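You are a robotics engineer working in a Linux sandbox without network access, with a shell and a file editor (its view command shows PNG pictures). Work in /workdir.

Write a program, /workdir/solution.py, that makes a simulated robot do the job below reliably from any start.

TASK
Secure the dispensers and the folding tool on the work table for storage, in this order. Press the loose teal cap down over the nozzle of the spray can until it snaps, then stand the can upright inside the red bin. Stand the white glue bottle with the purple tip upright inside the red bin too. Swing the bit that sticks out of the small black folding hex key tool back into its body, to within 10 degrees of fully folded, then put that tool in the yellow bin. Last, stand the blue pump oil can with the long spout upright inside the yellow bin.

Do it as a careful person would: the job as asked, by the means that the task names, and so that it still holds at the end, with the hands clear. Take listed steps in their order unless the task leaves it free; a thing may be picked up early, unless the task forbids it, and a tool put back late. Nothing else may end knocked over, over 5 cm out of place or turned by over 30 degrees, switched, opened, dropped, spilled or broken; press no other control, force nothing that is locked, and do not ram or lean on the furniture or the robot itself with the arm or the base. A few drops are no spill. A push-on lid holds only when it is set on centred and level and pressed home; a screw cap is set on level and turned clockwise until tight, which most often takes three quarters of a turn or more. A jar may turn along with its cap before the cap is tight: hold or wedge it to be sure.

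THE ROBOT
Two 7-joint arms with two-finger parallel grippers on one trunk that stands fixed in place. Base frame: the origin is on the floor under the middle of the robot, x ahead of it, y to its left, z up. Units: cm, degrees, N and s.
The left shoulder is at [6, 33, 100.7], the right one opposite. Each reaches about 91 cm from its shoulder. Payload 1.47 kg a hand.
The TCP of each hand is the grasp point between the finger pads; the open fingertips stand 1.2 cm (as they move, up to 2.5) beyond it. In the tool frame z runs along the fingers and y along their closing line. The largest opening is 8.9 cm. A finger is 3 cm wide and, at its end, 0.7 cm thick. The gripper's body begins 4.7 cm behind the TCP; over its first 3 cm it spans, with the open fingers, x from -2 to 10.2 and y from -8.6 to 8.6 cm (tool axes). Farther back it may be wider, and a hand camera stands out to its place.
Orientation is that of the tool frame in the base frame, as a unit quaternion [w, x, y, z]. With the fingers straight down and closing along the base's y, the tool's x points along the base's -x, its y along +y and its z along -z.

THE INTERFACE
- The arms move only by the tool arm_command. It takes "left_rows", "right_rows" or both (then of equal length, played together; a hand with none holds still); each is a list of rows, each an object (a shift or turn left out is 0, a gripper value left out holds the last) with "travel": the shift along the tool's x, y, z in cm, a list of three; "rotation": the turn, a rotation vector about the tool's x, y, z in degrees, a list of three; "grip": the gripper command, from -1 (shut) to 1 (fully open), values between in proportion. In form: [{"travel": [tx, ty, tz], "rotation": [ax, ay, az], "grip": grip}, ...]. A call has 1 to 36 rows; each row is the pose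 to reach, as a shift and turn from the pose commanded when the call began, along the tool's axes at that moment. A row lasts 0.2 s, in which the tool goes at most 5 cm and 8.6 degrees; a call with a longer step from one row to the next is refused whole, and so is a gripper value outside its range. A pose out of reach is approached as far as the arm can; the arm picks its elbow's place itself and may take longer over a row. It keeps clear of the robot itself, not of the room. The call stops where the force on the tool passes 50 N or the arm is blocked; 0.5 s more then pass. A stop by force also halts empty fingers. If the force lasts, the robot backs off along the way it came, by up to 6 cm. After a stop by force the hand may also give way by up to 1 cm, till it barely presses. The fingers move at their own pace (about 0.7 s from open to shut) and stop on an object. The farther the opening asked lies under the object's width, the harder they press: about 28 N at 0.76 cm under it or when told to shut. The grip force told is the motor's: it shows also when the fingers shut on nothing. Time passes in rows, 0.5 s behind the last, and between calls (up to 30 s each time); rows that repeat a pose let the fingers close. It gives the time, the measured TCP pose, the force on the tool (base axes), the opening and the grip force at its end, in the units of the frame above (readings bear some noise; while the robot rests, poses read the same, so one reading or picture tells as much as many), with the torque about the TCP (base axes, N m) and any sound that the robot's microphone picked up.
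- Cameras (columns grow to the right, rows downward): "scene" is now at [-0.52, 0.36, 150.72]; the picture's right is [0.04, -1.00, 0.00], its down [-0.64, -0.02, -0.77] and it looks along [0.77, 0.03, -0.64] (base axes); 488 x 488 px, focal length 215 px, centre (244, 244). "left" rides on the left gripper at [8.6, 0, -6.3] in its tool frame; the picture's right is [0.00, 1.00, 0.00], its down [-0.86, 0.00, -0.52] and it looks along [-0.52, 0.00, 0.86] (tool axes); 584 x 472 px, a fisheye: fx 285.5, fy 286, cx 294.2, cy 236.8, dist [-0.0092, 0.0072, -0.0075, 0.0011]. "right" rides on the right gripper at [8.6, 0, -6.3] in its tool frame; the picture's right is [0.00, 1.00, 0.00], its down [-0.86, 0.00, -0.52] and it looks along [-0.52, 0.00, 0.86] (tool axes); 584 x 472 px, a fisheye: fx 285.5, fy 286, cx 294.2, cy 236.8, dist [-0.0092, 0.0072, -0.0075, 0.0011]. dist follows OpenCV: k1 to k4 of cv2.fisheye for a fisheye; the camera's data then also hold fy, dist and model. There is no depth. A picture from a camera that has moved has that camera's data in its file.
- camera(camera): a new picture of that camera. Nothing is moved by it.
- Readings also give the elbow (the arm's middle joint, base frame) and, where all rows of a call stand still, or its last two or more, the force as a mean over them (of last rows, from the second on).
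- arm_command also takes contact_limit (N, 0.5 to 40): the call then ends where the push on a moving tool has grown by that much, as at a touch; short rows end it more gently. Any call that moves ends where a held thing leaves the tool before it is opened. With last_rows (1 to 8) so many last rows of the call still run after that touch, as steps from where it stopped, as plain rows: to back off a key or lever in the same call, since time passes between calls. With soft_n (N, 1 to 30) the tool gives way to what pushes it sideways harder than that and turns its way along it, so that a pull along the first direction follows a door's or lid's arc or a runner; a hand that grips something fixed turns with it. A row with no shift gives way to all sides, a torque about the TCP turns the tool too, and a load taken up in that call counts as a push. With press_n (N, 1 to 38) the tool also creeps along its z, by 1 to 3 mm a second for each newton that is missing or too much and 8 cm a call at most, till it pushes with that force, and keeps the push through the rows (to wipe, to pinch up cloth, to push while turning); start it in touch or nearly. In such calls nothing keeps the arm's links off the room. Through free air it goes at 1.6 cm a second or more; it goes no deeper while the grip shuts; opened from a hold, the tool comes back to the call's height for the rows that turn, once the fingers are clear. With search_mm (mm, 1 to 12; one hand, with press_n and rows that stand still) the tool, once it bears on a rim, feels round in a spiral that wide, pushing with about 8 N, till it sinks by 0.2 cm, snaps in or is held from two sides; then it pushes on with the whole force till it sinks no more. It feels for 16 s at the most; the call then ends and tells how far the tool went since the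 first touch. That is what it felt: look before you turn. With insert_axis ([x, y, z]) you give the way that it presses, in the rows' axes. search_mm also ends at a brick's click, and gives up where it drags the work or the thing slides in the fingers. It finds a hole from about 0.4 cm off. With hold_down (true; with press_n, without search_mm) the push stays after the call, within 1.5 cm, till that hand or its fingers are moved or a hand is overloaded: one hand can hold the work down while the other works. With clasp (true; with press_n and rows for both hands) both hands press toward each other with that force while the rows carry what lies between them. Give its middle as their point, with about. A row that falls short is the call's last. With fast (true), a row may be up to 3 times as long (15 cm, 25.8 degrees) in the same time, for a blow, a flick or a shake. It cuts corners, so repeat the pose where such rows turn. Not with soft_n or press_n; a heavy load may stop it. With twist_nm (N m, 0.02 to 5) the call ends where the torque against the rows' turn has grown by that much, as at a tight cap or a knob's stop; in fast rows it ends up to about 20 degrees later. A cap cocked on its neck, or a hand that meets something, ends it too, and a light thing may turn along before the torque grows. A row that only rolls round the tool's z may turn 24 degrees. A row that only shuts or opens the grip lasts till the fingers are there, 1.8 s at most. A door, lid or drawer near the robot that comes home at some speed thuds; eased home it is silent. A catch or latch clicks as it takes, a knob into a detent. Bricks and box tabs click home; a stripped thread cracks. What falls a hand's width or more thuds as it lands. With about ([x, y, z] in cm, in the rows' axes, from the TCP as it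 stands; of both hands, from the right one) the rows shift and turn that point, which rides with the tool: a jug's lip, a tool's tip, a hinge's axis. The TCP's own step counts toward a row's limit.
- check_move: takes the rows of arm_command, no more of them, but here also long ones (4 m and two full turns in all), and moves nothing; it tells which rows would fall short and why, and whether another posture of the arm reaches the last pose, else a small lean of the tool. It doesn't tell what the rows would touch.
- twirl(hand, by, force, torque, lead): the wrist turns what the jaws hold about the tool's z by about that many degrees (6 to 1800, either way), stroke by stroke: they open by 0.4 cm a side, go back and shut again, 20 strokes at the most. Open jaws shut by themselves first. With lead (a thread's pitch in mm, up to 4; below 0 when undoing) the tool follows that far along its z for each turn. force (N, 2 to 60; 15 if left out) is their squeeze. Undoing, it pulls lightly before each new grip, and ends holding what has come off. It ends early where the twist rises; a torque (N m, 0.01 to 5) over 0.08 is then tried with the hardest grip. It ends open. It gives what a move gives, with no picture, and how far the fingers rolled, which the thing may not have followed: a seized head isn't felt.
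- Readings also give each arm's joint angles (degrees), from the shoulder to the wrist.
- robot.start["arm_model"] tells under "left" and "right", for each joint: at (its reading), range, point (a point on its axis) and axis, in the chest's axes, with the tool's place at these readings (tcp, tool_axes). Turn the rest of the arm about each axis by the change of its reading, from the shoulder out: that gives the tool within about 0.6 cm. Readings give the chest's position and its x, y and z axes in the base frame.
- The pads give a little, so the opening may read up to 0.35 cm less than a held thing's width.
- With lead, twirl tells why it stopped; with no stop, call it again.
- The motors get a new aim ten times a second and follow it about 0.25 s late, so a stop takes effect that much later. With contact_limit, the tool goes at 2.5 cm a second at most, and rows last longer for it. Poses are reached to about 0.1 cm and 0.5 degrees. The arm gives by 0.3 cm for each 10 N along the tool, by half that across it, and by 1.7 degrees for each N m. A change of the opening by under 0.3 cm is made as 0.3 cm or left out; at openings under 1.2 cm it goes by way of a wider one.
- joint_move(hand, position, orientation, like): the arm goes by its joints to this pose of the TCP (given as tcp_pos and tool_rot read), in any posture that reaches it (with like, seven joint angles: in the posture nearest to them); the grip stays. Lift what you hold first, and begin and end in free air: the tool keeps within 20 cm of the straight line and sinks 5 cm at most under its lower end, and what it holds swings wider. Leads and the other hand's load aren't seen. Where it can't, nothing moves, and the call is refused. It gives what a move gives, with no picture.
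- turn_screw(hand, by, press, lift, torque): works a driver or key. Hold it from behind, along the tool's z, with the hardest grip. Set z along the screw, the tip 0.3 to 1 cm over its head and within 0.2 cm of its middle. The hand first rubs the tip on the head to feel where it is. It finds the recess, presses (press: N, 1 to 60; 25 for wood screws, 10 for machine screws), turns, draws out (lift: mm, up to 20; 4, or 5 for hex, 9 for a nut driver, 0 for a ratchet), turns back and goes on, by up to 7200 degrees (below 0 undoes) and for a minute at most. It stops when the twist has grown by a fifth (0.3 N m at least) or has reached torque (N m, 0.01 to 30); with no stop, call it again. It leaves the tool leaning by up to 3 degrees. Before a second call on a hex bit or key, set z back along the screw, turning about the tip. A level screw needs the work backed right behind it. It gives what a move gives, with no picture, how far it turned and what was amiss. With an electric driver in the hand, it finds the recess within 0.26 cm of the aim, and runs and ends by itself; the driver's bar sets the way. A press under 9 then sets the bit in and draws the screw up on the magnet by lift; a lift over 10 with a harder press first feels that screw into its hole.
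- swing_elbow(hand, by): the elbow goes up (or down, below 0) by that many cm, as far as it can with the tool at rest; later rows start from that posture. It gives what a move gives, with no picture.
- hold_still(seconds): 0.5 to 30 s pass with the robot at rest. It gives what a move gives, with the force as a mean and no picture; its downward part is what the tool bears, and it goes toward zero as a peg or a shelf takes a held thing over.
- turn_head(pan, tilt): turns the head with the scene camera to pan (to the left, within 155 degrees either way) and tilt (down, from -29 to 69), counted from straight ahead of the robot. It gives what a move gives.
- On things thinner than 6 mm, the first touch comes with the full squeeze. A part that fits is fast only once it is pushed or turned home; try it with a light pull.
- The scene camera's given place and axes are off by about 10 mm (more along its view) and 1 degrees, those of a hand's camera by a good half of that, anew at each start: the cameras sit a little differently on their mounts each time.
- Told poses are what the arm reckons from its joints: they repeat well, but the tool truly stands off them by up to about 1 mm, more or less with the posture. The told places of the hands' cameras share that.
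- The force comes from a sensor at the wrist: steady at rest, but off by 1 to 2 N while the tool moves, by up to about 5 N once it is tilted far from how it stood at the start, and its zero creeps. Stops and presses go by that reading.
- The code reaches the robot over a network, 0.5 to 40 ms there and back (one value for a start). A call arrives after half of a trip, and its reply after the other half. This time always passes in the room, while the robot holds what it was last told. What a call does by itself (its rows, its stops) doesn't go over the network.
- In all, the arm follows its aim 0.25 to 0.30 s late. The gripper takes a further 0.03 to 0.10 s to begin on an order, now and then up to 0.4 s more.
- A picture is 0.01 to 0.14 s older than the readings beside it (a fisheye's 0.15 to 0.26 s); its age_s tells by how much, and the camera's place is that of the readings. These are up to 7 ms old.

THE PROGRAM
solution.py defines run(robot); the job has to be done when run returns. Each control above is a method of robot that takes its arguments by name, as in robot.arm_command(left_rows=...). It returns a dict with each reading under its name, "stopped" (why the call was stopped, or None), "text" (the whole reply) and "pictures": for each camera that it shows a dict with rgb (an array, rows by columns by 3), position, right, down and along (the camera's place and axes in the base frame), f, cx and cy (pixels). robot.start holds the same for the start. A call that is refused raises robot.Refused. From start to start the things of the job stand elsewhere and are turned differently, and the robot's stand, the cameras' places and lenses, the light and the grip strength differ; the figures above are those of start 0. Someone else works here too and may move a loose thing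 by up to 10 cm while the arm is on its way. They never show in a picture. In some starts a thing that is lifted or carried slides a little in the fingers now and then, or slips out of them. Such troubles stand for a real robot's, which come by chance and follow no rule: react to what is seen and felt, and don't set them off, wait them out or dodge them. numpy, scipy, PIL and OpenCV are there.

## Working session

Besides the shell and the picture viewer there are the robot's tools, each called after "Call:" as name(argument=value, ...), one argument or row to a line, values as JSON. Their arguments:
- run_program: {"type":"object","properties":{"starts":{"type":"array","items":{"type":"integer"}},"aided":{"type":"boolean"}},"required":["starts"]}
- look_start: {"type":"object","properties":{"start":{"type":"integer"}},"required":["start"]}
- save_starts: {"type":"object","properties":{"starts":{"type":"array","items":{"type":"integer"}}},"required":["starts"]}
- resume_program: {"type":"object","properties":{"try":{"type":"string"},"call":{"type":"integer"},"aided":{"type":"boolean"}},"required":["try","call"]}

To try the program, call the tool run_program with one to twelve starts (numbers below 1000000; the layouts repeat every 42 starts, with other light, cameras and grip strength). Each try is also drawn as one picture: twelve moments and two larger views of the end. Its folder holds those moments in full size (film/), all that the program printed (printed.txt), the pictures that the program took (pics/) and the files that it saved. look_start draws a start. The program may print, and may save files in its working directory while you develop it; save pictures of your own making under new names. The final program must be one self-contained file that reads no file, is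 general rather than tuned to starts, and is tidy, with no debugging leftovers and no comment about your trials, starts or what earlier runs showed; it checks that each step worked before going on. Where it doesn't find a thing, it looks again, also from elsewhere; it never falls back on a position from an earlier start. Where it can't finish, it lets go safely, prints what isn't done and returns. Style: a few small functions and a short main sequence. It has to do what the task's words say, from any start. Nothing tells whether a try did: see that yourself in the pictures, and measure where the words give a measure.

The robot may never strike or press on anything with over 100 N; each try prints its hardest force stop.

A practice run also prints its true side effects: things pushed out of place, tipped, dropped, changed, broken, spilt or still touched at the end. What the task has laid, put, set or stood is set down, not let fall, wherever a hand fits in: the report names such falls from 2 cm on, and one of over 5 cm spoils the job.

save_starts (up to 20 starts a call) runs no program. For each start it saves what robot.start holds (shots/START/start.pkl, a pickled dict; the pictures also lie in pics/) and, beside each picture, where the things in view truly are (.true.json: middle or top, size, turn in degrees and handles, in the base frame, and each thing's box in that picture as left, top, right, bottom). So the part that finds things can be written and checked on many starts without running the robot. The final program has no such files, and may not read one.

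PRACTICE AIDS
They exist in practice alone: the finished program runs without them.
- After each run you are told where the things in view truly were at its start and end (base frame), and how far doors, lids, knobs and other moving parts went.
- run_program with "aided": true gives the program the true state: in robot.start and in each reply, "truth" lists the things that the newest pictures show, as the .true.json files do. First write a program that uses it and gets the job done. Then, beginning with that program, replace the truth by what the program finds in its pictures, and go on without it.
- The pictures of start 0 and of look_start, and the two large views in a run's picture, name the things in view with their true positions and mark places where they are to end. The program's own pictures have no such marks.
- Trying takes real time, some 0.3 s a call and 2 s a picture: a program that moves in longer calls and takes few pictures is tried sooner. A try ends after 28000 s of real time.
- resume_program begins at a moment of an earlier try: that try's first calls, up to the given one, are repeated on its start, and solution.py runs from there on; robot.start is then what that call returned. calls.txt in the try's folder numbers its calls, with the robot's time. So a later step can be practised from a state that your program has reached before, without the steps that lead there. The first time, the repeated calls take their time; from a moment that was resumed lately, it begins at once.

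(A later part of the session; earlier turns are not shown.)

```bash
cd /workdir; cat src/c_hand.py src/d_arm.py src/e_rig.py src/f_plan.py
```

```text
def finger_reach(opening):
    """How far the fingertips stand beyond the TCP; they swing out as they shut."""
    return np.sqrt(5.5 ** 2 - (opening / 2 - .9) ** 2) - 3.0


def hand_parts(opening):
    """The hand as convex parts of eight corners each, in the tool frame; the fingers come first."""
    def level(x0, x1, y0, y1, z):
        return [(x0, y0, z), (x0, y1, z), (x1, y0, z), (x1, y1, z)]

    pad, tip, knee = opening / 2, finger_reach(opening), 5.6 + opening / 3
    finger = [level(-1.5, 1.5, pad, pad + .75, tip) + level(-1.5, 1.5, pad, pad + 1.6, tip - 1.6),
              level(-1.5, 1.5, pad, pad + 1.6, tip - 1.6) + level(-1.5, 1.5, pad, pad + 1.8, tip - 4.6),
              level(-1.2, 1.2, pad, pad + 1.8, tip - 4.6) + level(-1.2, 1.2, 2, knee, tip - 7.2)]
    body = [level(-2.6, 2.7, -5, 5, -4.6) + level(-3, 3.2, -5.3, 5.3, -9.5),
            level(-3, 3.2, -5.3, 5.3, -9.5) + level(-3.8, 3.8, -4.4, 4.4, -15),
            level(-1.2, 1.2, -knee, knee, tip - 7.2) + level(-1.2, 1.2, -5.5, 5.5, -9.5),
            level(-6, -3, -2, 2, -8.1) + level(-6, -3, -2, 2, -12),
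            level(8.8, 10, -1.8, 1.8, -6.2) + level(6.7, 11.4, -1.8, 1.8, -9.3),
            level(3, 10, -1.5, 1.5, -10.1) + level(3, 8, -1.5, 1.5, -12.5),
            level(-4.5, 4.5, -4.5, 4.5, -15) + level(-5.5, 5.5, -5.5, 5.5, -28)]
    return np.concatenate([finger, np.array(finger) * [1, -1, 1], body])


@functools.cache
def hand_points(opening):
    """Points on the hand's skin, close enough together to test for collisions."""
    skin = []
    for part in hand_parts(opening):
        grid = part.reshape(2, 2, 2, 3)
        for axis in range(3):
            near, far = grid.take(0, axis), grid.take(1, axis)
            grid = np.linspace(near, far, 2 + int(abs(far - near).max() / 1.2), axis=axis)
        skin += [grid.take([0, -1], axis).reshape(-1, 3) for axis in range(3)]
    return np.unique(np.vstack(skin).round(2), axis=0)


class Arm:
    """The kinematics of one arm, held with its elbow up."""

    def __init__(self, start, hand):
        model = start['arm_model'][hand]
        chest, tool = shift(*start['chest position']), shift(*model['tcp'])
        chest[:3, :3] = np.transpose(start['chest axes'])
        tool[:3, :3] = Rotation.from_matrix(np.transpose(model['tool_axes'])).as_matrix()
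        self.at, self.tool = np.array(model['at']), chest @ tool
        self.points = place(chest, model['point'])
        self.axes = np.array(model['axis']) @ chest[:3, :3].T
        self.sign = np.sign(self.points[0, 1])

    def azimuth(self, pose):
        offset = pose[..., :3, 3] - self.points[0]
        return np.degrees(np.arctan2(offset[..., 1], offset[..., 0]))

    def forward(self, joints):
        """Tool poses and Jacobians for a stack of joint angles."""
        pose, points, axes = np.tile(np.eye(4), (len(joints), 1, 1)), [], []
        for point, axis, angles in zip(self.points, self.axes, (joints - self.at).T):
            points.append(place(pose, [point])[:, 0])
            axes.append(pose[:, :3, :3] @ axis)
            step = np.tile(np.eye(4), (len(joints), 1, 1))
            step[:, :3, :3] = Rotation.from_rotvec(np.outer(angles, axis), degrees=True).as_matrix()
            step[:, :3, 3] = point - step[:, :3, :3] @ point
            pose = pose @ step
        pose = pose @ self.tool
        swing = np.cross(axes, pose[:, :3, 3] - np.array(points)) / 30
        return pose, np.concatenate([swing, axes], 2).transpose(1, 2, 0)

    def solve(self, poses):
        """Joint angles for a stack of poses, and their margin to stops and singular postures."""
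        joints = np.tile([0., 20, 0, 100, 0, 70, 0], (len(poses), 1))
        joints[:, 0] = self.azimuth(poses) * self.axes[0, 2]
        for _ in range(24):
            now, jacobian = self.forward(joints)
            jacobian[:, :, 2] = 0
            twist = Rotation.from_matrix(poses[:, :3, :3] @ now[:, :3, :3].transpose(0, 2, 1))
            error = np.c_[(poses - now)[:, :3, 3] / 30, twist.as_rotvec()]
            normal = jacobian.transpose(0, 2, 1) @ jacobian + 1e-3 * np.eye(7)
            step = np.linalg.solve(normal, jacobian.transpose(0, 2, 1) @ error[..., None])[..., 0]
            joints += np.degrees(step) / np.maximum(1, 2.5 * abs(step).max(1, keepdims=True))
        joints = (joints + 180) % 360 - 180
        j = joints.T
        margin = np.min([j[1] + 70, j[3] - 30, 160 - j[3], 110 - abs(j[4]), j[5] - 10, 150 - j[5],
                         172 - abs(j[6]), 2 * (22 + self.sign * poses[:, 1, 3])], 0)
        return joints, np.where(np.linalg.norm(error, axis=1) < .005, margin, -99)


# ---------------------------------------------------------------- moving

def angle(a, b):
    """By how much two poses, or stacks of poses, are turned against each other."""
    return np.degrees(np.arccos(np.clip(((a * b)[..., :3, :3].sum((-1, -2)) - 1) / 2, -1, 1)))


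def mileage(poses):
    """How far along a way each of its poses lies; a turn of 1.7 degrees counts as a cm."""
    steps = np.maximum(apart(poses[1:], poses[:-1]), angle(poses[1:], poses[:-1]) / 1.7)
    return np.r_[0, np.cumsum(steps + 1e-5)]


def spread(poses, count):
    """So many evenly spaced poses on the straight ways from the first of the poses to the last."""
    marks, found = mileage(poses), np.tile(np.eye(4), (count, 1, 1))
    at = np.linspace(0, marks[-1], count)
    found[:, :3, :3] = Slerp(marks, Rotation.from_matrix(poses[:, :3, :3]))(at).as_matrix()
    found[:, :3, 3] = np.transpose([np.interp(at, marks, line) for line in poses[:, :3, 3].T])
    return found


def path(poses, step=4.0):
    """Rows that lead through the poses, at most step cm apart."""
    poses = np.array(poses)
    return spread(poses, int(mileage(poses)[-1] / step) + 2)[1:]


class Hand:
    """One arm with its gripper and its camera."""

    def __init__(self, robot, side):
        self.robot, self.side, self.arm = robot, side, Arm(robot.start, side)
        self.mount, self.heard = np.zeros(6), ''
        self.load = None    # the name of what the hand holds, and its grasp
        self.sag = 0        # how much lower than gripped it may hang
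        self.read(robot.start)

    def read(self, reply):
        w, *xyz = reply[self.side + '_tool_rot']
        self.pose = shift(*reply[self.side + '_tcp_pos'])
        self.pose[:3, :3] = Rotation.from_quat([*xyz, w]).as_matrix()
        self.opening, self.reply = reply[self.side + '_grip_width'], reply
        self.force = np.array(reply[self.side + '_ft_force'])
        self.heard += reply['text'].partition('heard:')[2]
        return reply['stopped']

    def command(self, rows, **options):
        return self.read(self.robot.arm_command(**{self.side + '_rows': rows}, **options))

    def follow(self, rows, **options):
        """Go through the poses, one in each row; gives the reason if the arm was stopped."""
        for first in range(0, len(rows), 32):
            part = np.concatenate([path([self.pose, rows[first]], 4.5)[:-1], rows[first:first + 32]])
            steps = np.linalg.inv(self.pose) @ part
            twists = Rotation.from_matrix(steps[:, :3, :3]).as_rotvec(degrees=True)
            stopped = self.command([{'travel': pose[:3, 3].tolist(), 'rotation': twist.tolist()}
                                    for pose, twist in zip(steps, twists)], **options)
            if stopped or mileage(np.array([self.pose, part[-1]]))[-1] > 4:
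                return stopped or 'out of reach'

    def glide(self, *poses, step=4.0, **options):
        return self.follow(path([self.pose, *poses], step), **options)

    def swing(self, pose):
        """Go by the joints to a pose in free air."""
        *xyz, w = Rotation.from_matrix(pose[:3, :3]).as_quat()
        joints = self.arm.solve(pose[None])[0][0]
        try:
            stopped = self.read(self.robot.joint_move(hand=self.side, position=pose[:3, 3].tolist(),
                                                      orientation=[w, *xyz], like=joints.tolist()))
        except self.robot.Refused:
            way = self.arm.forward(np.linspace(self.reply[self.side + '_joint angles'], joints, 16))[0]
            way[:, 2, 3] = np.maximum(way[:, 2, 3], min(self.pose[2, 3], pose[2, 3]))
            stopped = self.glide(*way[1:-1], pose)
        if stopped and 'force' in stopped:
            raise Trouble(f'the {self.side} arm has met something on its way')
        return stopped

    def grip(self, opening):
        self.command([{'grip': float(np.clip(opening / 8.89 * 2 - 1, -1, 1))}])

    def rest(self):
        self.read(self.robot.hold_still(seconds=.5))

    def look(self, hidden=None):
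        self.rest()
        picture = self.robot.camera(camera=self.side)['pictures'][self.side]
        return View(picture, self.mount, self.opening, hidden)


# ---------------------------------------------------------------- planning

# The room a thing takes, as upright rounded boxes: x, y, half length, half width, radius, top.
WALLS = [(0, 7.4, 11.5, .4, 0, 12.6), (0, -7.4, 11.5, .4, 0, 12.6), (-11.2, 0, .8, 7.4, 0, 12.6),
         (11.5, 0, .4, 7.4, 0, 6.8), (11.5, 6.6, .4, 1, 0, 12.6), (11.5, -6.6, .4, 1, 0, 12.6)]
SOLIDS = {
    'cap': [(0, 0, 0, 0, 3.3, 4.6)],
    'can': [(0, 0, 0, 0, 3.35, 16.2)],
    'capped can': [(0, 0, 0, 0, 3.35, 17.6)],
    'glue': [(0, 0, 0, 0, 3.4, 12.5), (0, 0, 0, 0, 1.5, 17.5)],
    'tool': [(0, 0, 4.1, 2.1, 0, 2.3), (6, 0, 2, 0, .4, 1.5)],
    'oil can': [(0, 0, 0, 0, 3.9, 9), (3, 0, 3, 0, .8, 13.2), (-6, 0, 6, 0, .6, 18.7)],
    'red bin': WALLS + [(-8.3, 0, 0, 4, 1.7, 1.5)],
    'yellow bin': WALLS,
}
# The points of a carried thing that may meet something.
BULK = {
    'cap': lathe((3.3, 0), (3.3, 4.6)),
    'can': lathe((3.35, 0), (2, 0), (3.35, 13), (1, 16.2)),
    'capped can': lathe((3.35, 0), (2, 0), (3.35, 17.6)),
    'glue': np.vstack([lathe((2.2, 0), (1, 0), (2.2, 10), (.2, 17.5)) + [x, 0, 0] for x in (-1.2, 1.2)]),
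    'tool': np.vstack([np.mgrid[-4.1:4.1:9j, -2.05:2.05:5j, 0:2.2:2j].reshape(3, -1).T,
                       np.linspace(HINGE, HINGE + [4.7, 0, 0], 4)]),
    'oil can': np.vstack([lathe((3.9, 0), (2.5, 0), (3.9, 7)), SPOUT - [0, 0, .4],
                          block((.2, .7, 2.4), (.2, .7, 12)) + [6.5, 0, 0]]),
}
HOVER = 6.5     # a hand comes down straight from so far above a grasp
OVER_BIN = 15.5     # and from so far above a place in a bin
BACK = shift(z=-5)  # it comes to a fallen thing from so far back along its fingers
LOW = 2.8       # a load is carried so far above whatever is under it
ABOVE = 15      # the hand that folds the tool comes down from so far above
NEAR = 15      # a thing so near another may be in the way to it
CLEAR = 27      # so far above the table a hand is over everything
SLID = 3        # a load that has slid in the fingers may hang so much lower
EMPTY = .5      # fingers that shut so far hold nothing

Grasp = namedtuple('Grasp', 'pose width cost')


def grasp_at(x, lowest, heading, tilt, width, cost=0.0):
    """A grasp whose fingertips come down to the height lowest."""
    drop = finger_reach(width) * np.cos(np.radians(tilt)) + 1.5 * np.sin(np.radians(tilt))
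    return Grasp(shift(x, 0, lowest + drop) @ pointing(heading, tilt), width, cost + tilt / 200)


def press_at(height, tilt):
    """The shut fingertips on top of something."""
    return Grasp(shift(z=height) @ pointing(0, tilt) @ shift(min(tilt, 1.5), 0, -finger_reach(0)), 0, tilt / 100)


GRASPS = {
    'cap': [grasp_at(0, .7, 0, tilt, 6.2) for tilt in (0, 15, 30, 45, 60, 75)],
    'can': [grasp_at(0, 10.3, 0, tilt, 6.6) for tilt in (0, 20)],
    'capped can': [grasp_at(0, lowest, 0, tilt, 6.6)
                   for lowest, tilt in ((11.6, 0), (11.9, 15), (12.3, 30), (12.6, 40))],
    'glue': [grasp_at(-1.2, 7.9, 0, 30, 4.2), grasp_at(-.6, 7.5, 0, 45, 4.2), grasp_at(0, 11.2, 0, 0, 3.2, .5),
             grasp_at(-.6, 10.6, 0, 15, 3.4, .4), grasp_at(-.6, 9.9, 0, 30, 3.7, .3)]
    + [grasp_at(0, 12.9, heading, tilt, 3, 1.5) for heading in (0, 60, 120) for tilt in (10, 40)],
    'tool': [grasp_at(-.7, .4, heading, tilt, 4.1, .6 - tilt / 50 * (heading / 90 - 1))
             for heading in (0, 180) for tilt in (0, 10, 20, 30)],
    'oil can': [grasp_at(-1.6, lowest, 0, tilt, .9) for lowest, tilt in ((13, 0), (13, 15), (13.7, 30))]
    + [grasp_at(-1.6, lowest, 180, tilt, .9) for lowest, tilt in ((13, 0), (12.7, 15), (12.4, 30), (12.2, 45))]
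    + [grasp_at(.5, 9.55, 180, tilt, 3.9, 1.2) for tilt in (35, 50)],
}
# A tool on its back is held by its tail, as its bit folds in from above.
TAIL_GRASPS = [grasp_at(-2.3, .3, 0, tilt, 4.1) for tilt in (30, 40, 50)]
# Where a fallen thing is gripped to stand it up: frames on its axis, with its width there.
NECKS = {'capped can': [(shift(z=13), 6.6), (shift(z=15), 6.4), (shift(z=10), 6.6)],
         'glue': [(shift(z=13.9), 3), (shift(z=14.7), 3), (shift(z=8.5), 6.6)],
         'oil can': [(shift(*SPOUT[0]) @ turn(y=-30), .9), (shift(*SPOUT[1]) @ turn(y=-45), .9)]}
PRESSES = [press_at(17.7, tilt) for tilt in (0, 15, 30, 45)]


def options(pairs):
    """A stack of poses and their costs."""
    poses, costs = zip(*pairs)
    return np.array(poses), np.array(costs, float)


def stances(name, pose):
    """Poses as which a thing may be taken: it is round, or it rights itself between the pads."""
    if name in ROUND:
        return options((pose @ turn(z=yaw), 0) for yaw in range(0, 360, 10))
    most = 32 if name == 'oil can' else 24
    return options((pose @ turn(z=side + yaw), abs(yaw) / 15)
                   for side in ((0, 180) if name == 'glue' else (0,)) for yaw in range(-most, most + 1, 8))


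def slots(name, pose):
    """Poses for a thing on or in its target; they leave room for the thing that follows."""
    if name == 'cap':
        return stances(name, pose @ shift(z=CAP_SEAT))
    floor = pose @ shift(z=BIN_FLOOR)
    if name == 'tool':
        return options((floor @ shift(x, y, 4.1 * np.sin(np.radians(abs(dip)))) @ turn(z=yaw) @ turn(y=dip),
                        abs(dip) / 40 - abs(x) / 15)
                       for x in (-4, 4.5, 5.5) for y in (-1.8, -.9, 0, .9, 1.8)
                       for yaw in range(0, 360, 15) for dip in (-10, 0, 10))
    if name == 'oil can':
        pairs = [(shift(x, y) @ turn(z=yaw)) for x in (-5.5, -4.5, -3.5, 3.5, 4.5, 5.5, 6.3)
                 for y in (-1.5, 0, 1.5) for yaw in range(0, 360, 12)]
        return options((floor @ spot, max(0, *abs(place(spot, SPOUT)[-1, :2]) - [11, 6.8]) / 5) for spot in pairs)
    xs = (6.2, 6.8) if name == 'capped can' else (-2.4, -1.7)
    return options((floor @ shift(x, y) @ turn(z=yaw), abs(y) / 20)
                   for x in xs for y in (-2, 0, 2) for yaw in range(0, 360, 15))


def room(points, things, wall):
    """For each row of points, how far it stays from the things and the wall (3 cm at most)."""
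    gaps = np.minimum(points[..., 1] - wall, 3)
    for name, pose in things.items():
        near = (points[..., 2] < pose[2, 3] + 22) & (abs(points[..., 0] - pose[0, 3]) < 17) \
            & (abs(points[..., 1] - pose[1, 3]) < 17)
        x, y, z = place(np.linalg.inv(pose), points[near]).T
        for at_x, at_y, length, width, radius, top in SOLIDS[name]:
            aside = np.hypot(np.maximum(abs(x - at_x) - length, 0), np.maximum(abs(y - at_y) - width, 0))
            gaps[near] = np.minimum(gaps[near], np.maximum(aside - radius, abs(z - top / 2) - top / 2))
    return gaps.min(-1)


def merits_of(bench, hand, poses, skin, things, rises):
    """How well a hand fits at each pose and is at ease so far above it; -inf where it is not."""
    if len(poses) > 300:
        return np.concatenate([merits_of(bench, hand, half, skin, things, rises) for half in np.array_split(poses, 2)])
    margin, merits = np.full(len(poses), 20.), np.full(len(poses), -np.inf)
    for rise in rises:
        margin[margin > 0] = np.minimum(margin[margin > 0], hand.arm.solve(shift(z=rise) @ poses[margin > 0])[1])
        if not (margin > 0).any():
            return merits
    points = place(poses[margin > 0], skin).astype(np.float32)
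    gaps = room(points, things, bench.wall)
    fits = (gaps > .35) & (points[..., 2].min(1) > bench.height - .05)
    beyond = np.maximum(points[..., 0].max(1) - poses[margin > 0, 0, 3] - 6, 0)
    merits[margin > 0] = np.where(fits, 2 * np.sqrt(np.clip(gaps, 0, 2)) - beyond / 25, -np.inf)
    return merits + margin / 25


def rate(bench, hand, choices, grasp, skin, things, hover=HOVER):
    """The poses in which a hand can hold a thing at these choices, and their merits."""
    poses = choices[0] @ grasp.pose
    merits = merits_of(bench, hand, poses, skin, things, (hover, 0)) - choices[1] - grasp.cost
    merits -= sum(3 * (apart(poses, pose) < 2) * (angle(poses, pose) < 14) for pose in bench.tried)
    return poses[merits > -np.inf], merits[merits > -np.inf]


def best_move(starts, goals):
    """The merit and the two poses of the best move from rated starts to rated goals, or None."""
    a, b = starts[0][:, None], goals[0][None]
    merits = starts[1][:, None] + goals[1] - angle(a, b) / 120 - apart(a, b) / 60
    if merits.size:
        i, j = np.unravel_index(np.argmax(merits), merits.shape)
        return merits[i, j], starts[0][i], goals[0][j]


def leaning(pose):
    """An upright frame at a pose whose x points to where the pose's z leans."""
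    return shift(*pose[:3, 3]) @ turn(z=np.degrees(np.arctan2(pose[1, 2], pose[0, 2])))


def neck_grasps(name, pose, neck, width):
    """Grasps of a fallen thing, each as it is taken and as it is held in the end, and their costs.

    Until the thing is half up, its neck may pivot between fingers that close on a level line.
    """
    frame, skin = leaning(pose @ neck) @ turn(y=lean_of(pose @ neck)), hand_points(width + 2)
    kinds = [(roll, 0) for roll in range(-90, 91, 30)] + [(0, lean_of(pose) / 2)]
    hands, costs = options(
        ([frame @ turn(z=roll) @ pointing(0, tilt) @ turn(z=flip) @ shift(z=past - finger_reach(width))
          for tilt in (first, first - lag)], abs(roll) / 90 + lag / 35 - 2 * past)
        for (roll, lag), first, flip, past in itertools.product(kinds, range(0, 91, 15), (0, 180), (1.2, .5)))
    fine = room(place(hands, skin[skin[:, 2] < -1]), {name: pose}, -200).min(1) > .1
    return np.linalg.inv(pose) @ hands[fine], costs[fine]


def rightings(name, pose, floor):
    """Ways on which a fallen thing comes upright with its foot kept low, and their costs."""
    frame, floor = leaning(pose), max(floor, place(pose, BULK[name][:48])[:, 2].min())
    for slide, side, yaw, rest in itertools.product((-2, 0, 3, 7), (-2, 0, 2), range(-90, 91, 30), (0, 9)):
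        rise = turn(y=rest - lean_of(pose))
        goal = frame @ shift(slide, side) @ turn(z=yaw) @ rise @ np.linalg.inv(frame) @ pose
        way = spread(np.array([pose, goal]), 7)
        way[1:, 2, 3] += floor + .5 - place(way[1:], BULK[name])[..., 2].min(1)
        yield way, np.hypot(slide, side) / 15 + abs(yaw) / 150 + rest / 12


def skin_of(name, grasp, opening):
    """The points of a hand and of the thing that it carries."""
    return np.vstack([hand_points(opening), place(np.linalg.inv(grasp.pose), BULK[name])])


def column(arm, pose, top):
    """Poses from a pose up to the height top, drawn in or out as far as the arm needs."""
    heights = np.linspace(0, top - pose[2, 3], 2 + int(abs(top - pose[2, 3]) / 4))[1:]
    bearing = np.radians(arm.azimuth(pose))
    pulls = sorted(np.arange(-15, 26), key=abs)
    poses = np.array([[shift(-pull * np.cos(bearing), -pull * np.sin(bearing), height) @ pose
                       for pull in pulls] for height in heights])
    margins = arm.solve(poses.reshape(-1, 4, 4))[1].reshape(len(heights), -1)
    needed = np.minimum(np.minimum(heights - HOVER, 6)[:, None], margins.max(1, keepdims=True))
    return [row[np.argmax(fine)] for row, fine in zip(poses, margins >= needed)]


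def arc(arm, a, b):
    """Poses from a to b that turn about the upright the way round that the wrist allows."""
    def heading(pose):
        return (yaw_of(pose @ turn(z=90)) + 90 - arm.azimuth(pose) + 180) % 360 - 180 + arm.azimuth(pose)

    swing = heading(b) - heading(a)
    unturned = spread(np.array([a, spun(b, -swing)]), 50)
    return np.array([spun(pose, yaw) for pose, yaw in zip(unturned, np.linspace(0, swing, 50))])


def spun(pose, yaw):
    """A pose turned about the upright through its own origin."""
    return shift(*pose[:3, 3]) @ turn(z=yaw) @ shift(*-pose[:3, 3]) @ pose


def shortfall(poses, skin, skyline):
    """How much higher each pose would have to be for its skin to stay over a skyline."""
    points = place(poses, skin)
    cells = np.clip((points[..., :2] - GRID[0, 0]).round().astype(int), 0, np.subtract(skyline.shape, 1))
    return (skyline[cells[..., 0], cells[..., 1]] - points[..., 2]).max(1)


def low_way(poses, skin, skyline):
    """Rows along the poses that keep as low as the skyline lets them and come down straight at the end."""
    way, heights = poses.copy(), poses[:, 2, 3] + shortfall(poses, skin, skyline)
    way[:, 2, 3] = 0
    marks = mileage(way)
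    heights[[0, -1]] = np.maximum(heights, poses[:, 2, 3])[[0, -1]]
    way[:, 2, 3] = (heights - 2 * np.maximum(abs(marks[:, None] - marks) - 1, 0)).max(1)
    return np.concatenate([path([poses[0], *way]), way[-1:], path([way[-1], poses[-1]])])


def within_reach(arm, rows, grasp):
    """The rows, leant toward the shoulder about the load's foot wherever the arm would be stretched."""
    rows = rows.copy()
    for _ in range(8):
        joints, margins = arm.solve(rows)
        far = (joints[:, 3] < 30) | (margins < -90)
        if not far.any():
            break
        for row in np.flatnonzero(far):
            foot = shift(*(rows[row] @ np.linalg.inv(grasp.pose))[:3, 3]) @ turn(z=arm.azimuth(rows[row]))
            rows[row] = foot @ turn(y=-3) @ np.linalg.inv(foot) @ rows[row]
    return np.concatenate([rows[:1], *(path(pair, 4.5) for pair in zip(rows, rows[1:]))])
```

```bash
cd /workdir; cat src/g_bench.py
```

```text
# ---------------------------------------------------------------- the work table

# Poses of the left hand for an overview, from the table's front edge: position, heading and
# tilt. The right hand mirrors them.
OVERVIEW = [((6, 12, 35), -45, 15), ((10, 14, 34), -30, 50), ((14, 28, 34), 45, 10),
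            ((8, 44, 35), 35, 42), ((0, 33, 40), 0, 25)]
GRID = np.dstack(np.mgrid[10:110., -90:80.])
SEEN = .55      # the share of its outline that must show for a thing to count as found
SEEN_AGAIN = .35    # and the share that will do where it was expected
FALLEN = 11     # a thing that leans by more does not stand


class Bench:
    """The two hands and what is known of the table before them."""

    def __init__(self, robot):
        self.hands = Hand(robot, 'left'), Hand(robot, 'right')
        self.things = {}    # the pose of each thing
        self.tried = []     # poses that a hand had better not aim for again
        self.height = self.area = self.wall = self.free = self.clutter = None

    def other(self, hand):
        return self.hands[hand is self.hands[0]]

    def busy(self):
        return [hand for hand in self.hands if hand.load]

    def heard(self, sound):
        return any(sound in hand.heard for hand in self.hands)

    def park(self, hand):
        pose = shift(36, 42 * hand.arm.sign, 112) @ pointing(15 * hand.arm.sign, 5)
        if apart(hand.pose, pose) > 2:
            hand.swing(pose)

    def views_from(self, hand, poses):
        self.park(self.other(hand))
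        views = []
        for pose in poses:
            hand.swing(pose)
            views.append(hand.look())
        return views

    def overview(self, hand):
        front, sign = np.clip(self.area[0], 33, 50), hand.arm.sign
        return self.views_from(hand, [shift(front + x, sign * y, self.height + z) @ pointing(sign * heading, tilt)
                                      for (x, y, z), heading, tilt in OVERVIEW])

    def survey(self):
        """Calibrate the cameras, measure the table and get a first idea of where things are."""
        for hand in self.hands:
            hand.glide(shift(z=max(0, 112 - hand.pose[2, 3])) @ hand.pose)
        first = self.views_from(self.hands[0], [shift(40, y, 112) @ pointing(0, 35) for y in (10, 22, 34)])
        self.measure_top(first, calibrate(first)[1])
        views, points = [], []
        for hand in self.hands:
            own = self.overview(hand)
            hand.mount, seen = calibrate(own)
            views, points = views + own, points + [seen]
        bare = self.measure_top(views, np.vstack(points))
        for name in ('red bin', 'yellow bin', 'oil can', 'glue', 'cap', 'can', 'tool'):
            self.things[name], quality = recognise(name, views, self.height, self.area, self.taken(name))
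            if quality < SEEN_AGAIN:
                self.locate(name)
        self.free, self.clutter = self.free_spots(bare), self.measure_clutter(views)

    def measure_top(self, views, points):
        """Find the table's height, its edges and the wall on its right; gives where it is bare."""
        self.height = table_height(points)
        x, y = GRID.transpose(2, 0, 1)
        bare = share(views, 'wood', np.dstack([x, y, 0 * x + self.height])) > .35
        top = cv2.morphologyEx(bare.astype(np.uint8), cv2.MORPH_OPEN, np.ones((7, 7), np.uint8))
        _, labels, sizes, _ = cv2.connectedComponentsWithStats(top)
        top = labels == 1 + np.argmax(sizes[1:, cv2.CC_STAT_AREA])
        front = np.percentile([line[on].min() for line, on in zip(x.T, top.T) if on.any()], 15)
        right = np.percentile([line[on].min() for line, on in zip(y, top) if on.any()], 20)
        self.area, self.wall = (front, front + 55, right, 70), right - 7
        return bare

    def free_spots(self, bare):
        """Places on the table with no clutter near them."""
        for pose in self.taken(None):
            bare |= np.linalg.norm(GRID - pose[:2, 3], axis=2) < 5
        free = cv2.erode(bare.astype(np.uint8), cv2.getStructuringElement(cv2.MORPH_ELLIPSE, (13, 13)))
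        return GRID[::3, ::3][free[::3, ::3] > 0]

    def measure_clutter(self, views):
        """How high other things stand among the job's: as high as no view sees the table through them."""
        x, y = GRID.transpose(2, 0, 1)
        feet, span = np.dstack([x, y, 0 * x + self.height]), [pose[1, 3] for pose in self.things.values()]
        hidden = np.array([share(views, 'wood', feet + [0, 0, z]) < .3 for z in range(1, 30)])
        known = binary_fill_holes(room(feet[:, :, None], self.things, -200) < 3)
        among = (x > self.area[0] + 3) & (y > min(span)) & (y < max(span)) & ~known
        tops = np.maximum(np.cumprod(hidden, 0).sum(0), 1.2 * hidden[:17].sum(0)) * among
        return cv2.dilate(cv2.medianBlur(np.uint8(tops), 3), np.ones((7, 7), np.uint8))

    def skyline(self, name):
        """For each cell of GRID, the height that a thing has to stay over while it is carried."""
        points = np.moveaxis(np.mgrid[10:110., -90:80., 0:22.], 0, -1) + [0, 0, self.height]
        blocked = room(points[..., None, :], self.without(name), -200) < 1.8
        return self.height + LOW + np.maximum((blocked * np.arange(-1, 21)).max(2), self.clutter)

    def taken(self, name):
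        """The poses of the small things other than this one."""
        return [pose for other, pose in self.things.items() if other != name and 'bin' not in other]

    def without(self, *names):
        return {name: pose for name, pose in self.things.items() if name not in names}

    def spot(self, name, views, radius, least=SEEN):
        """A thing's pose if the views show it on the table within a radius of where it was, else None."""
        was, limits = upright(name, self.things[name]), np.reshape(self.area, (2, 2)) + [-3, 3]
        was[2, 3] = self.floor(name)
        area = np.ravel([np.clip(np.clip(at, *ends) + [-radius, radius], *ends) for at, ends in zip(was[:2, 3], limits)])
        pose, quality = recognise(name, views, was[2, 3], area, [] if 'bin' in name else self.taken(name), was)
        if name in TARGETS and len(views) > 1 and quality < .8:
            fallen, better = recognise_fallen(name, views, was[2, 3], area)
            plain = better > max(quality + .04, least + (.1 if name == 'tool' else -.1))
            if plain and lean_of(fallen) > (50 if name == 'cap' else FALLEN):
                return fallen
        stayed = apart(pose, self.things[name]) < 1.8 and 'bin' not in name
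        return pose if quality > (SEEN_AGAIN if stayed else least) else None

    def note(self, name, pose):
        """Take down a thing's new pose; what is in a bin goes along with it."""
        motion = pose @ np.linalg.inv(self.things[name])
        if 'bin' in name and angle(pose, self.things[name]) < 90:
            for other in [other for other in self.things if self.inside(other, name)]:
                self.things[other] = upright(other, motion @ self.things[other])
        self.things[name] = pose

    def inside(self, name, container):
        x, y, _ = (np.linalg.inv(self.things[container]) @ self.things[name])[:3, 3]
        return 'bin' not in name and abs(x) < 10 and abs(y) < 6

    def stowed(self, name):
        return self.inside(name, 'red bin') or self.inside(name, 'yellow bin')

    def floor(self, name):
        return self.height + BIN_FLOOR * self.stowed(name)

    def views_over(self, name, aside):
        """Two views down on a thing, taken so far to either side of it."""
        middle = place(self.things[name], [(0, 0, 8 * (name in NECKS))])[0]
        hand, chosen = self.hands[int(middle[1] < -2)], []
        over = shift(*middle[:2], self.height + CLEAR) @ turn(z=hand.arm.azimuth(shift(*middle)))
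        for side in (aside, -aside):
            poses = np.array([over @ shift(-aside - back, side) @ pointing(0, tilt)
                              for back in (-3, 3, 9, -10, 16) for tilt in (28, 15, 42, 0)])
            poses[:, 1, 3] = np.maximum(poses[:, 1, 3], self.wall + 11)
            chosen.append(poses[np.argmax(np.minimum(hand.arm.solve(poses)[1], 8))])
        return self.views_from(hand, chosen)

    def look_at(self, name):
        """Find a thing near where it was, from more sides unless it plainly stands; gives the views."""
        views = []
        for aside in 6.5, 11:
            views += self.views_over(name, aside)
            if (pose := self.spot(name, views, 2.3 * aside)) is not None:
                self.note(name, pose)
                if lean_of(pose) < FALLEN or len(views) > 2:
                    return views

    def locate(self, name):
        """Find a thing anew, if need be anywhere on the table; gives the views of it."""
        if views := self.look_at(name):
            return views
        pose = self.spot(name, sum(map(self.overview, self.hands), []), 70, SEEN / 2)
        if pose is not None:
            self.note(name, pose)
            if views := self.look_at(name):
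                return views
        raise Trouble(f'the {name} cannot be found')


def upright(name, pose):
    return shift(*pose[:3, 3]) @ turn(z=0 if name in ROUND else yaw_of(pose))
```

```bash
cd /workdir; sed -n 1,290p src/h_job.py
```

```text
# ---------------------------------------------------------------- picking and placing

class Lost(Trouble):
    """A thing is not where it should be, on the table or in the fingers."""


def spare_spots(bench, name, hand, grasp, yaws=range(0, 360, 30)):
    """Poses on the free table, away from its edge and where either hand can take a thing over."""
    x, y = (bench.free - [bench.area[0] + 17, 10]).T
    costs = np.hypot(np.maximum(x / 8, -x / 3), y / 15)
    feet = np.array([[[x, y, bench.height + 1]] for x, y in bench.free])
    best = np.argsort(costs + 9 * (room(feet, bench.without(name), bench.wall) < 3))[:40]
    return options((shift(*bench.free[k], bench.height) @ turn(z=yaw), costs[k]) for k in best for yaw in yaws)


def side_spots(bench, name, hand, grasp):
    """Spare spots for the cap on its side, on which it cannot roll toward the table's edge."""
    spots, costs = spare_spots(bench, name, hand, grasp, (-20, 0, 20, 160, 180, 200))
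    return spots @ shift(-2.3, 0, 3.3) @ turn(y=90), costs


def homes(bench, name, hand, grasp):
    return slots(name, bench.things[TARGETS[name]])


def hover_of(name):
    return HOVER if name == 'cap' else OVER_BIN


def goals(bench, name, hand, grasp, spots):
    """Rated poses of a hand that puts a thing on one of a kind of spots."""
    around = bench.without(name, 'can') if spots is homes else bench.without(name)
    skin = skin_of(name, grasp, grasp.width + 1)
    return rate(bench, hand, spots(bench, name, hand, grasp), grasp, skin, around, hover_of(name))


def best_goal(bench, hand, spots):
    """The pose in which a hand had best put its load down, or None."""
    move = best_move(options([(hand.pose, 0)]), goals(bench, hand.load[0], hand, hand.load[1], spots))
    return move and move[2]


def best_of(plans):
    """Of plans that begin with their merit, the rest of the best one; None if none will do."""
    merit, *rest = max(plans, key=lambda found: found[0], default=[-np.inf])
    return rest if merit > -np.inf else None


def plan(bench, name, spots, grasps=None):
    """The hand, the grasp and the hand's pose with which a thing can be taken to a spot, or None."""
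    plans = []
    for hand, grasp in itertools.product(bench.hands, grasps or GRASPS[name]):
        poses, merits = rate(bench, hand, stances(name, bench.things[name]), grasp, hand_points(grasp.width + 2),
                             bench.without(name))
        if len(poses) and (move := best_move((poses, merits), goals(bench, name, hand, grasp, spots))):
            plans.append((move[0], hand, grasp, move[1]))
    return best_of(plans)


def withdraw(bench, hand, pose, rise=HOVER):
    """Take a hand straight up from a pose and on to where it is over everything."""
    hover = shift(z=rise) @ pose
    hand.glide(hover, *column(hand.arm, hover, max(bench.height + CLEAR, hover[2, 3])), step=3)


def come_over(bench, hand, name, pose, opening):
    """Bring an empty hand from above to hover over a pose, and see that the thing is still there."""
    def stays(now):
        return now is not None and apart(was, now) < 1.8 and angle(was, now) < 12

    was, hover = bench.things[name], shift(z=HOVER) @ pose
    way = column(hand.arm, hover, bench.height + CLEAR)[::-1]
    for sure in lean_of(was) > FALLEN, True:
        bench.park(bench.other(hand))
        hand.swing(way[0])
        hand.grip(opening)
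        stopped = hand.glide(*way, hover, step=2.5)
        if not stopped and (sure or stays(bench.spot(name, [hand.look()], 12))):
            return
        withdraw(bench, hand, pose)
        bench.locate(name)
        if stopped or not stays(bench.things[name]):
            raise Lost(f'the {name} is not where it was seen')


def height_of(bench, hand):
    """How high over the table a hand holds its load."""
    return place(hand.pose @ np.linalg.inv(hand.load[1].pose), BULK[hand.load[0]])[:, 2].min() - bench.height


def let_go(bench, hand, rise=HOVER, backward=False):
    """Open the fingers, draw them back along themselves if asked to, and go up."""
    name, grasp = hand.load
    bench.things[name] = upright(name, hand.pose @ np.linalg.inv(grasp.pose))
    bench.things[name][2, 3] = bench.floor(name)
    hand.grip(max(hand.opening, grasp.width) + 1)
    hand.load = None
    if backward:
        hand.glide(hand.pose @ BACK, step=1.5)
    withdraw(bench, hand, hand.pose, rise)


def lower(bench, hand):
    """Put the load down right where it is."""
    if hand.opening > EMPTY:
        hand.glide(shift(z=-height_of(bench, hand)) @ hand.pose, step=.3, contact_limit=3)
    let_go(bench, hand)


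def check_hold(bench, hand, stopped=None):
    """Make sure that the load is in the fingers; where it has slid, put it down if the table is near."""
    name, grasp = hand.load
    if stopped or abs(hand.opening - grasp.width) > .6:
        hand.rest()
        hand.sag = SLID
        if hand.opening <= EMPTY or height_of(bench, hand) < 5:
            lower(bench, hand)
            raise Lost(f'the {name} is not in the fingers')


def grab(bench, name, hand, grasp, *way):
    """Come down round a thing along a way and shut the fingers."""
    come_over(bench, hand, name, way[0], grasp.width + 2)
    if hand.glide(*way, step=1, contact_limit=5):
        bench.tried.append(way[-1])
        withdraw(bench, hand, way[0])
        raise Lost(f'something is in the way to the {name}')
    hand.grip(0)
    hand.load, hand.sag = (name, grasp), 0


def pick(bench, name, hand, grasp, pose):
    """Grip a thing and see that it comes along."""
    grab(bench, name, hand, grasp, pose)
    check_hold(bench, hand)
    check_hold(bench, hand, hand.glide(shift(z=LOW) @ pose, step=1))


def plan_righting(bench, name):
    """The hand, the grasp and the hand's way with which a fallen thing is best stood up, or None."""
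    def worst(hand, poses, width):
        """For each row of poses, the merit of its worst."""
        flat, skin = poses.reshape(-1, 4, 4), hand_points(width + 1.2)
        merits = merits_of(bench, hand, shift(z=-.25) @ flat, skin, around, (0,)) - flat[:, 2, 2]
        return merits.reshape(poses.shape[:2]).min(1)

    pose, around, starts, plans = bench.things[name], bench.without(name), [], []
    ways, costs = options(rightings(name, pose, bench.floor(name)))
    gaps, inset = room(place(ways[:, 2:], BULK[name]), around, bench.wall), ways[:, -1, 0, 3] - bench.area[0]
    costs += 2 * np.maximum(1.5 - gaps, 0).mean(1) + np.maximum(9 - inset, 0) / 3 + 9 * (inset < 4)
    ways, costs = (x[np.argsort(costs + 9 * (gaps[:, -1] < .3))[:50]] for x in (ways, costs))
    for hand, (rank, (neck, width)) in itertools.product(bench.hands, enumerate(NECKS[name])):
        grasps, extra = neck_grasps(name, pose, neck, width)
        first = pose @ grasps[:, 0]
        merits = worst(hand, np.stack([first, first @ BACK, shift(z=HOVER) @ first @ BACK], 1), width)
        starts += [(merit, hand, grasp, width) for merit, grasp in zip(merits - extra - rank / 2, grasps)]
    for merit, hand, grasp, width in sorted(starts, key=lambda found: -found[0])[:50]:
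        poses = ways @ spread(grasp, 4)[[0, 1, 2, 3, 3, 3, 3]]
        merits = merit + worst(hand, np.concatenate([poses, poses[:, -1:] @ BACK], 1), width) - costs
        plans.append((merits.max(), hand, Grasp(grasp[1], width, 0), poses[np.argmax(merits)]))
    return best_of(plans)


def stand_up(bench, name, hand, grasp, way):
    """Raise a fallen thing by its neck, lightly held at first, and let go once it rests upright."""
    grab(bench, name, hand, grasp, way[0] @ BACK, way[0])
    for opening, part in (hand.opening - .2, way[1:4]), (0, way[4:]):
        hand.grip(opening)
        if hand.opening <= EMPTY or hand.glide(*part, step=2, contact_limit=20):
            break
    else:
        hand.rest()
        hand.glide(shift(z=-5) @ hand.pose, step=.3, contact_limit=3)
    let_go(bench, hand, backward=True)


def way_to(bench, hand, goal):
    """The rows to a goal that keep the load lowest and farthest from the table's edge."""
    def risk(rows):
        feet = (rows @ np.linalg.inv(grasp.pose))[:, :3, 3] - [bench.area[0], 0, bench.height]
        fall = np.clip((feet[:, 2] - 3) / 8, .15, 1) * np.clip(3 - feet[:, 0] / 7, 1, 3) + 3 * (feet[:, 0] < 3)
        return fall.sum() + 10 * np.clip(1 - hand.arm.solve(rows)[1] / 4, 0, 3).sum()

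    name, grasp = hand.load
    skin, skyline = skin_of(name, grasp, grasp.width), bench.skyline(name) + hand.sag
    direct, swell = arc(hand.arm, hand.pose, goal), np.minimum(3 - abs(np.linspace(-3, 3, 50)), 1)
    ways = [low_way(np.array([shift(bulge * part) for part in swell]) @ direct, skin, skyline)
            for bulge in range(-8, 25, 4)]
    return within_reach(hand.arm, min(ways, key=risk), grasp)


def carry(bench, hand, goal):
    for _ in range(3):
        target = shift(z=hand.sag) @ goal
        stopped = apart(hand.pose, target) > .5 and hand.follow(way_to(bench, hand, target))
        check_hold(bench, hand, stopped)
        if not stopped:
            return
    name = hand.load[0]
    lower(bench, hand)
    raise Lost(f'the arm is stopped while it carries the {name}')


def set_down(bench, hand, pose, rise, slack):
    """Bring the load to a pose and let go once it rests; gives False if it does not, or too high."""
    carry(bench, hand, shift(z=LOW) @ pose)
    touched = hand.glide(shift(z=-1.5) @ pose, step=.3, contact_limit=3)
    check_hold(bench, hand)
    if touched and hand.pose[2, 3] - pose[2, 3] < slack + hand.sag:
        let_go(bench, hand, rise)
        return True
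    hand.glide(shift(z=rise) @ pose, step=2)
    hand.sag = SLID
    return False


def put_aside(bench, hand, spots=spare_spots):
    """Put the load on a spare spot."""
    for _ in range(4):
        goal = best_goal(bench, hand, spots)
        if goal is None:
            break
        if set_down(bench, hand, goal, HOVER, slack=3):
            return
        bench.free = bench.free[np.linalg.norm(bench.free - goal[:2, 3], axis=1) > 8]
    raise Trouble(f'there is no place to put the {hand.load[0]} down')


def target_stays(bench, hand, hover):
    """Look past the load at its target, if need be also from over it, and take down its place."""
    name, grasp = hand.load
    target, views = TARGETS[name], []
    back = shift(*-10 * np.cross(hover[:3, 1], [0, 0, -1]) + [0, 0, 5]) @ hover
    for pose in hand.pose, hover, back:
        carry(bench, hand, pose)
        views.append(hand.look(place(np.linalg.inv(grasp.pose), BULK[name])))
        now = bench.spot(target, views, 13)
        if now is not None and apart(bench.things[target], now) < .9:
            return True
    if now is not None:
        bench.note(target, now)
    return False


def put_home(bench, hand):
    """Take the load to its target, following that if it has been moved; gives whether it worked."""
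    name = hand.load[0]
    rise = hover_of(name)
    for _ in range(3):
        goal = best_goal(bench, hand, homes)
        if goal is not None and target_stays(bench, hand, shift(z=rise) @ goal):
            return set_down(bench, hand, goal, rise, slack=1.2 if name == 'cap' else 3)
    return False


def relocate(bench, name, spots=spare_spots):
    """Take a thing to one of a kind of spots; gives False if no hand can."""
    if found := plan(bench, name, spots):
        pick(bench, name, *found)
        bench.tried.append(found[2])
        put_aside(bench, found[0], spots)
    return bool(found)


def make_room(bench, name):
    """Move a small thing that stands near this one, and is not stowed yet, out of the way."""
    bench.free = bench.free[np.linalg.norm(bench.free - bench.things[name][:2, 3], axis=1) > NEAR]
    for other in sorted(bench.without(name), key=lambda other: apart(bench.things[other], bench.things[name])):
        if other in GRASPS and not bench.stowed(other) and apart(bench.things[other], bench.things[name]) < NEAR:
            bench.locate(other)
            if relocate(bench, other):
                return
    raise Trouble(f'no hand can get at the {name}')


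def plan_dragging(bench, name):
    """The hand, its pose and the pull that take a lying thing to open table, or None.

    The tool on its edge is pulled across its length, so that it tips over; a round thing is pulled
    along it, so that it does not roll away. On a curved top the fingers press behind the middle.
    """
    pose, around, plans = bench.things[name], bench.without(name), []
    body = place(pose, BULK[name])
    middle = body.mean(0)
    foot = shift(*middle[:2]) @ turn(z=yaw_of(pose) + 90 if name == 'tool' else yaw_of(leaning(pose)))
    top = min(body[:, 2].max(), middle[2] + 4)
    presses = ((.6, 15), (.6, 30), (1.3, 45)) if name == 'tool' else ((-1, 15), (-1, 30), (-1, 45))
    flat = name == 'glue' or lean_of(pose) < FALLEN
```

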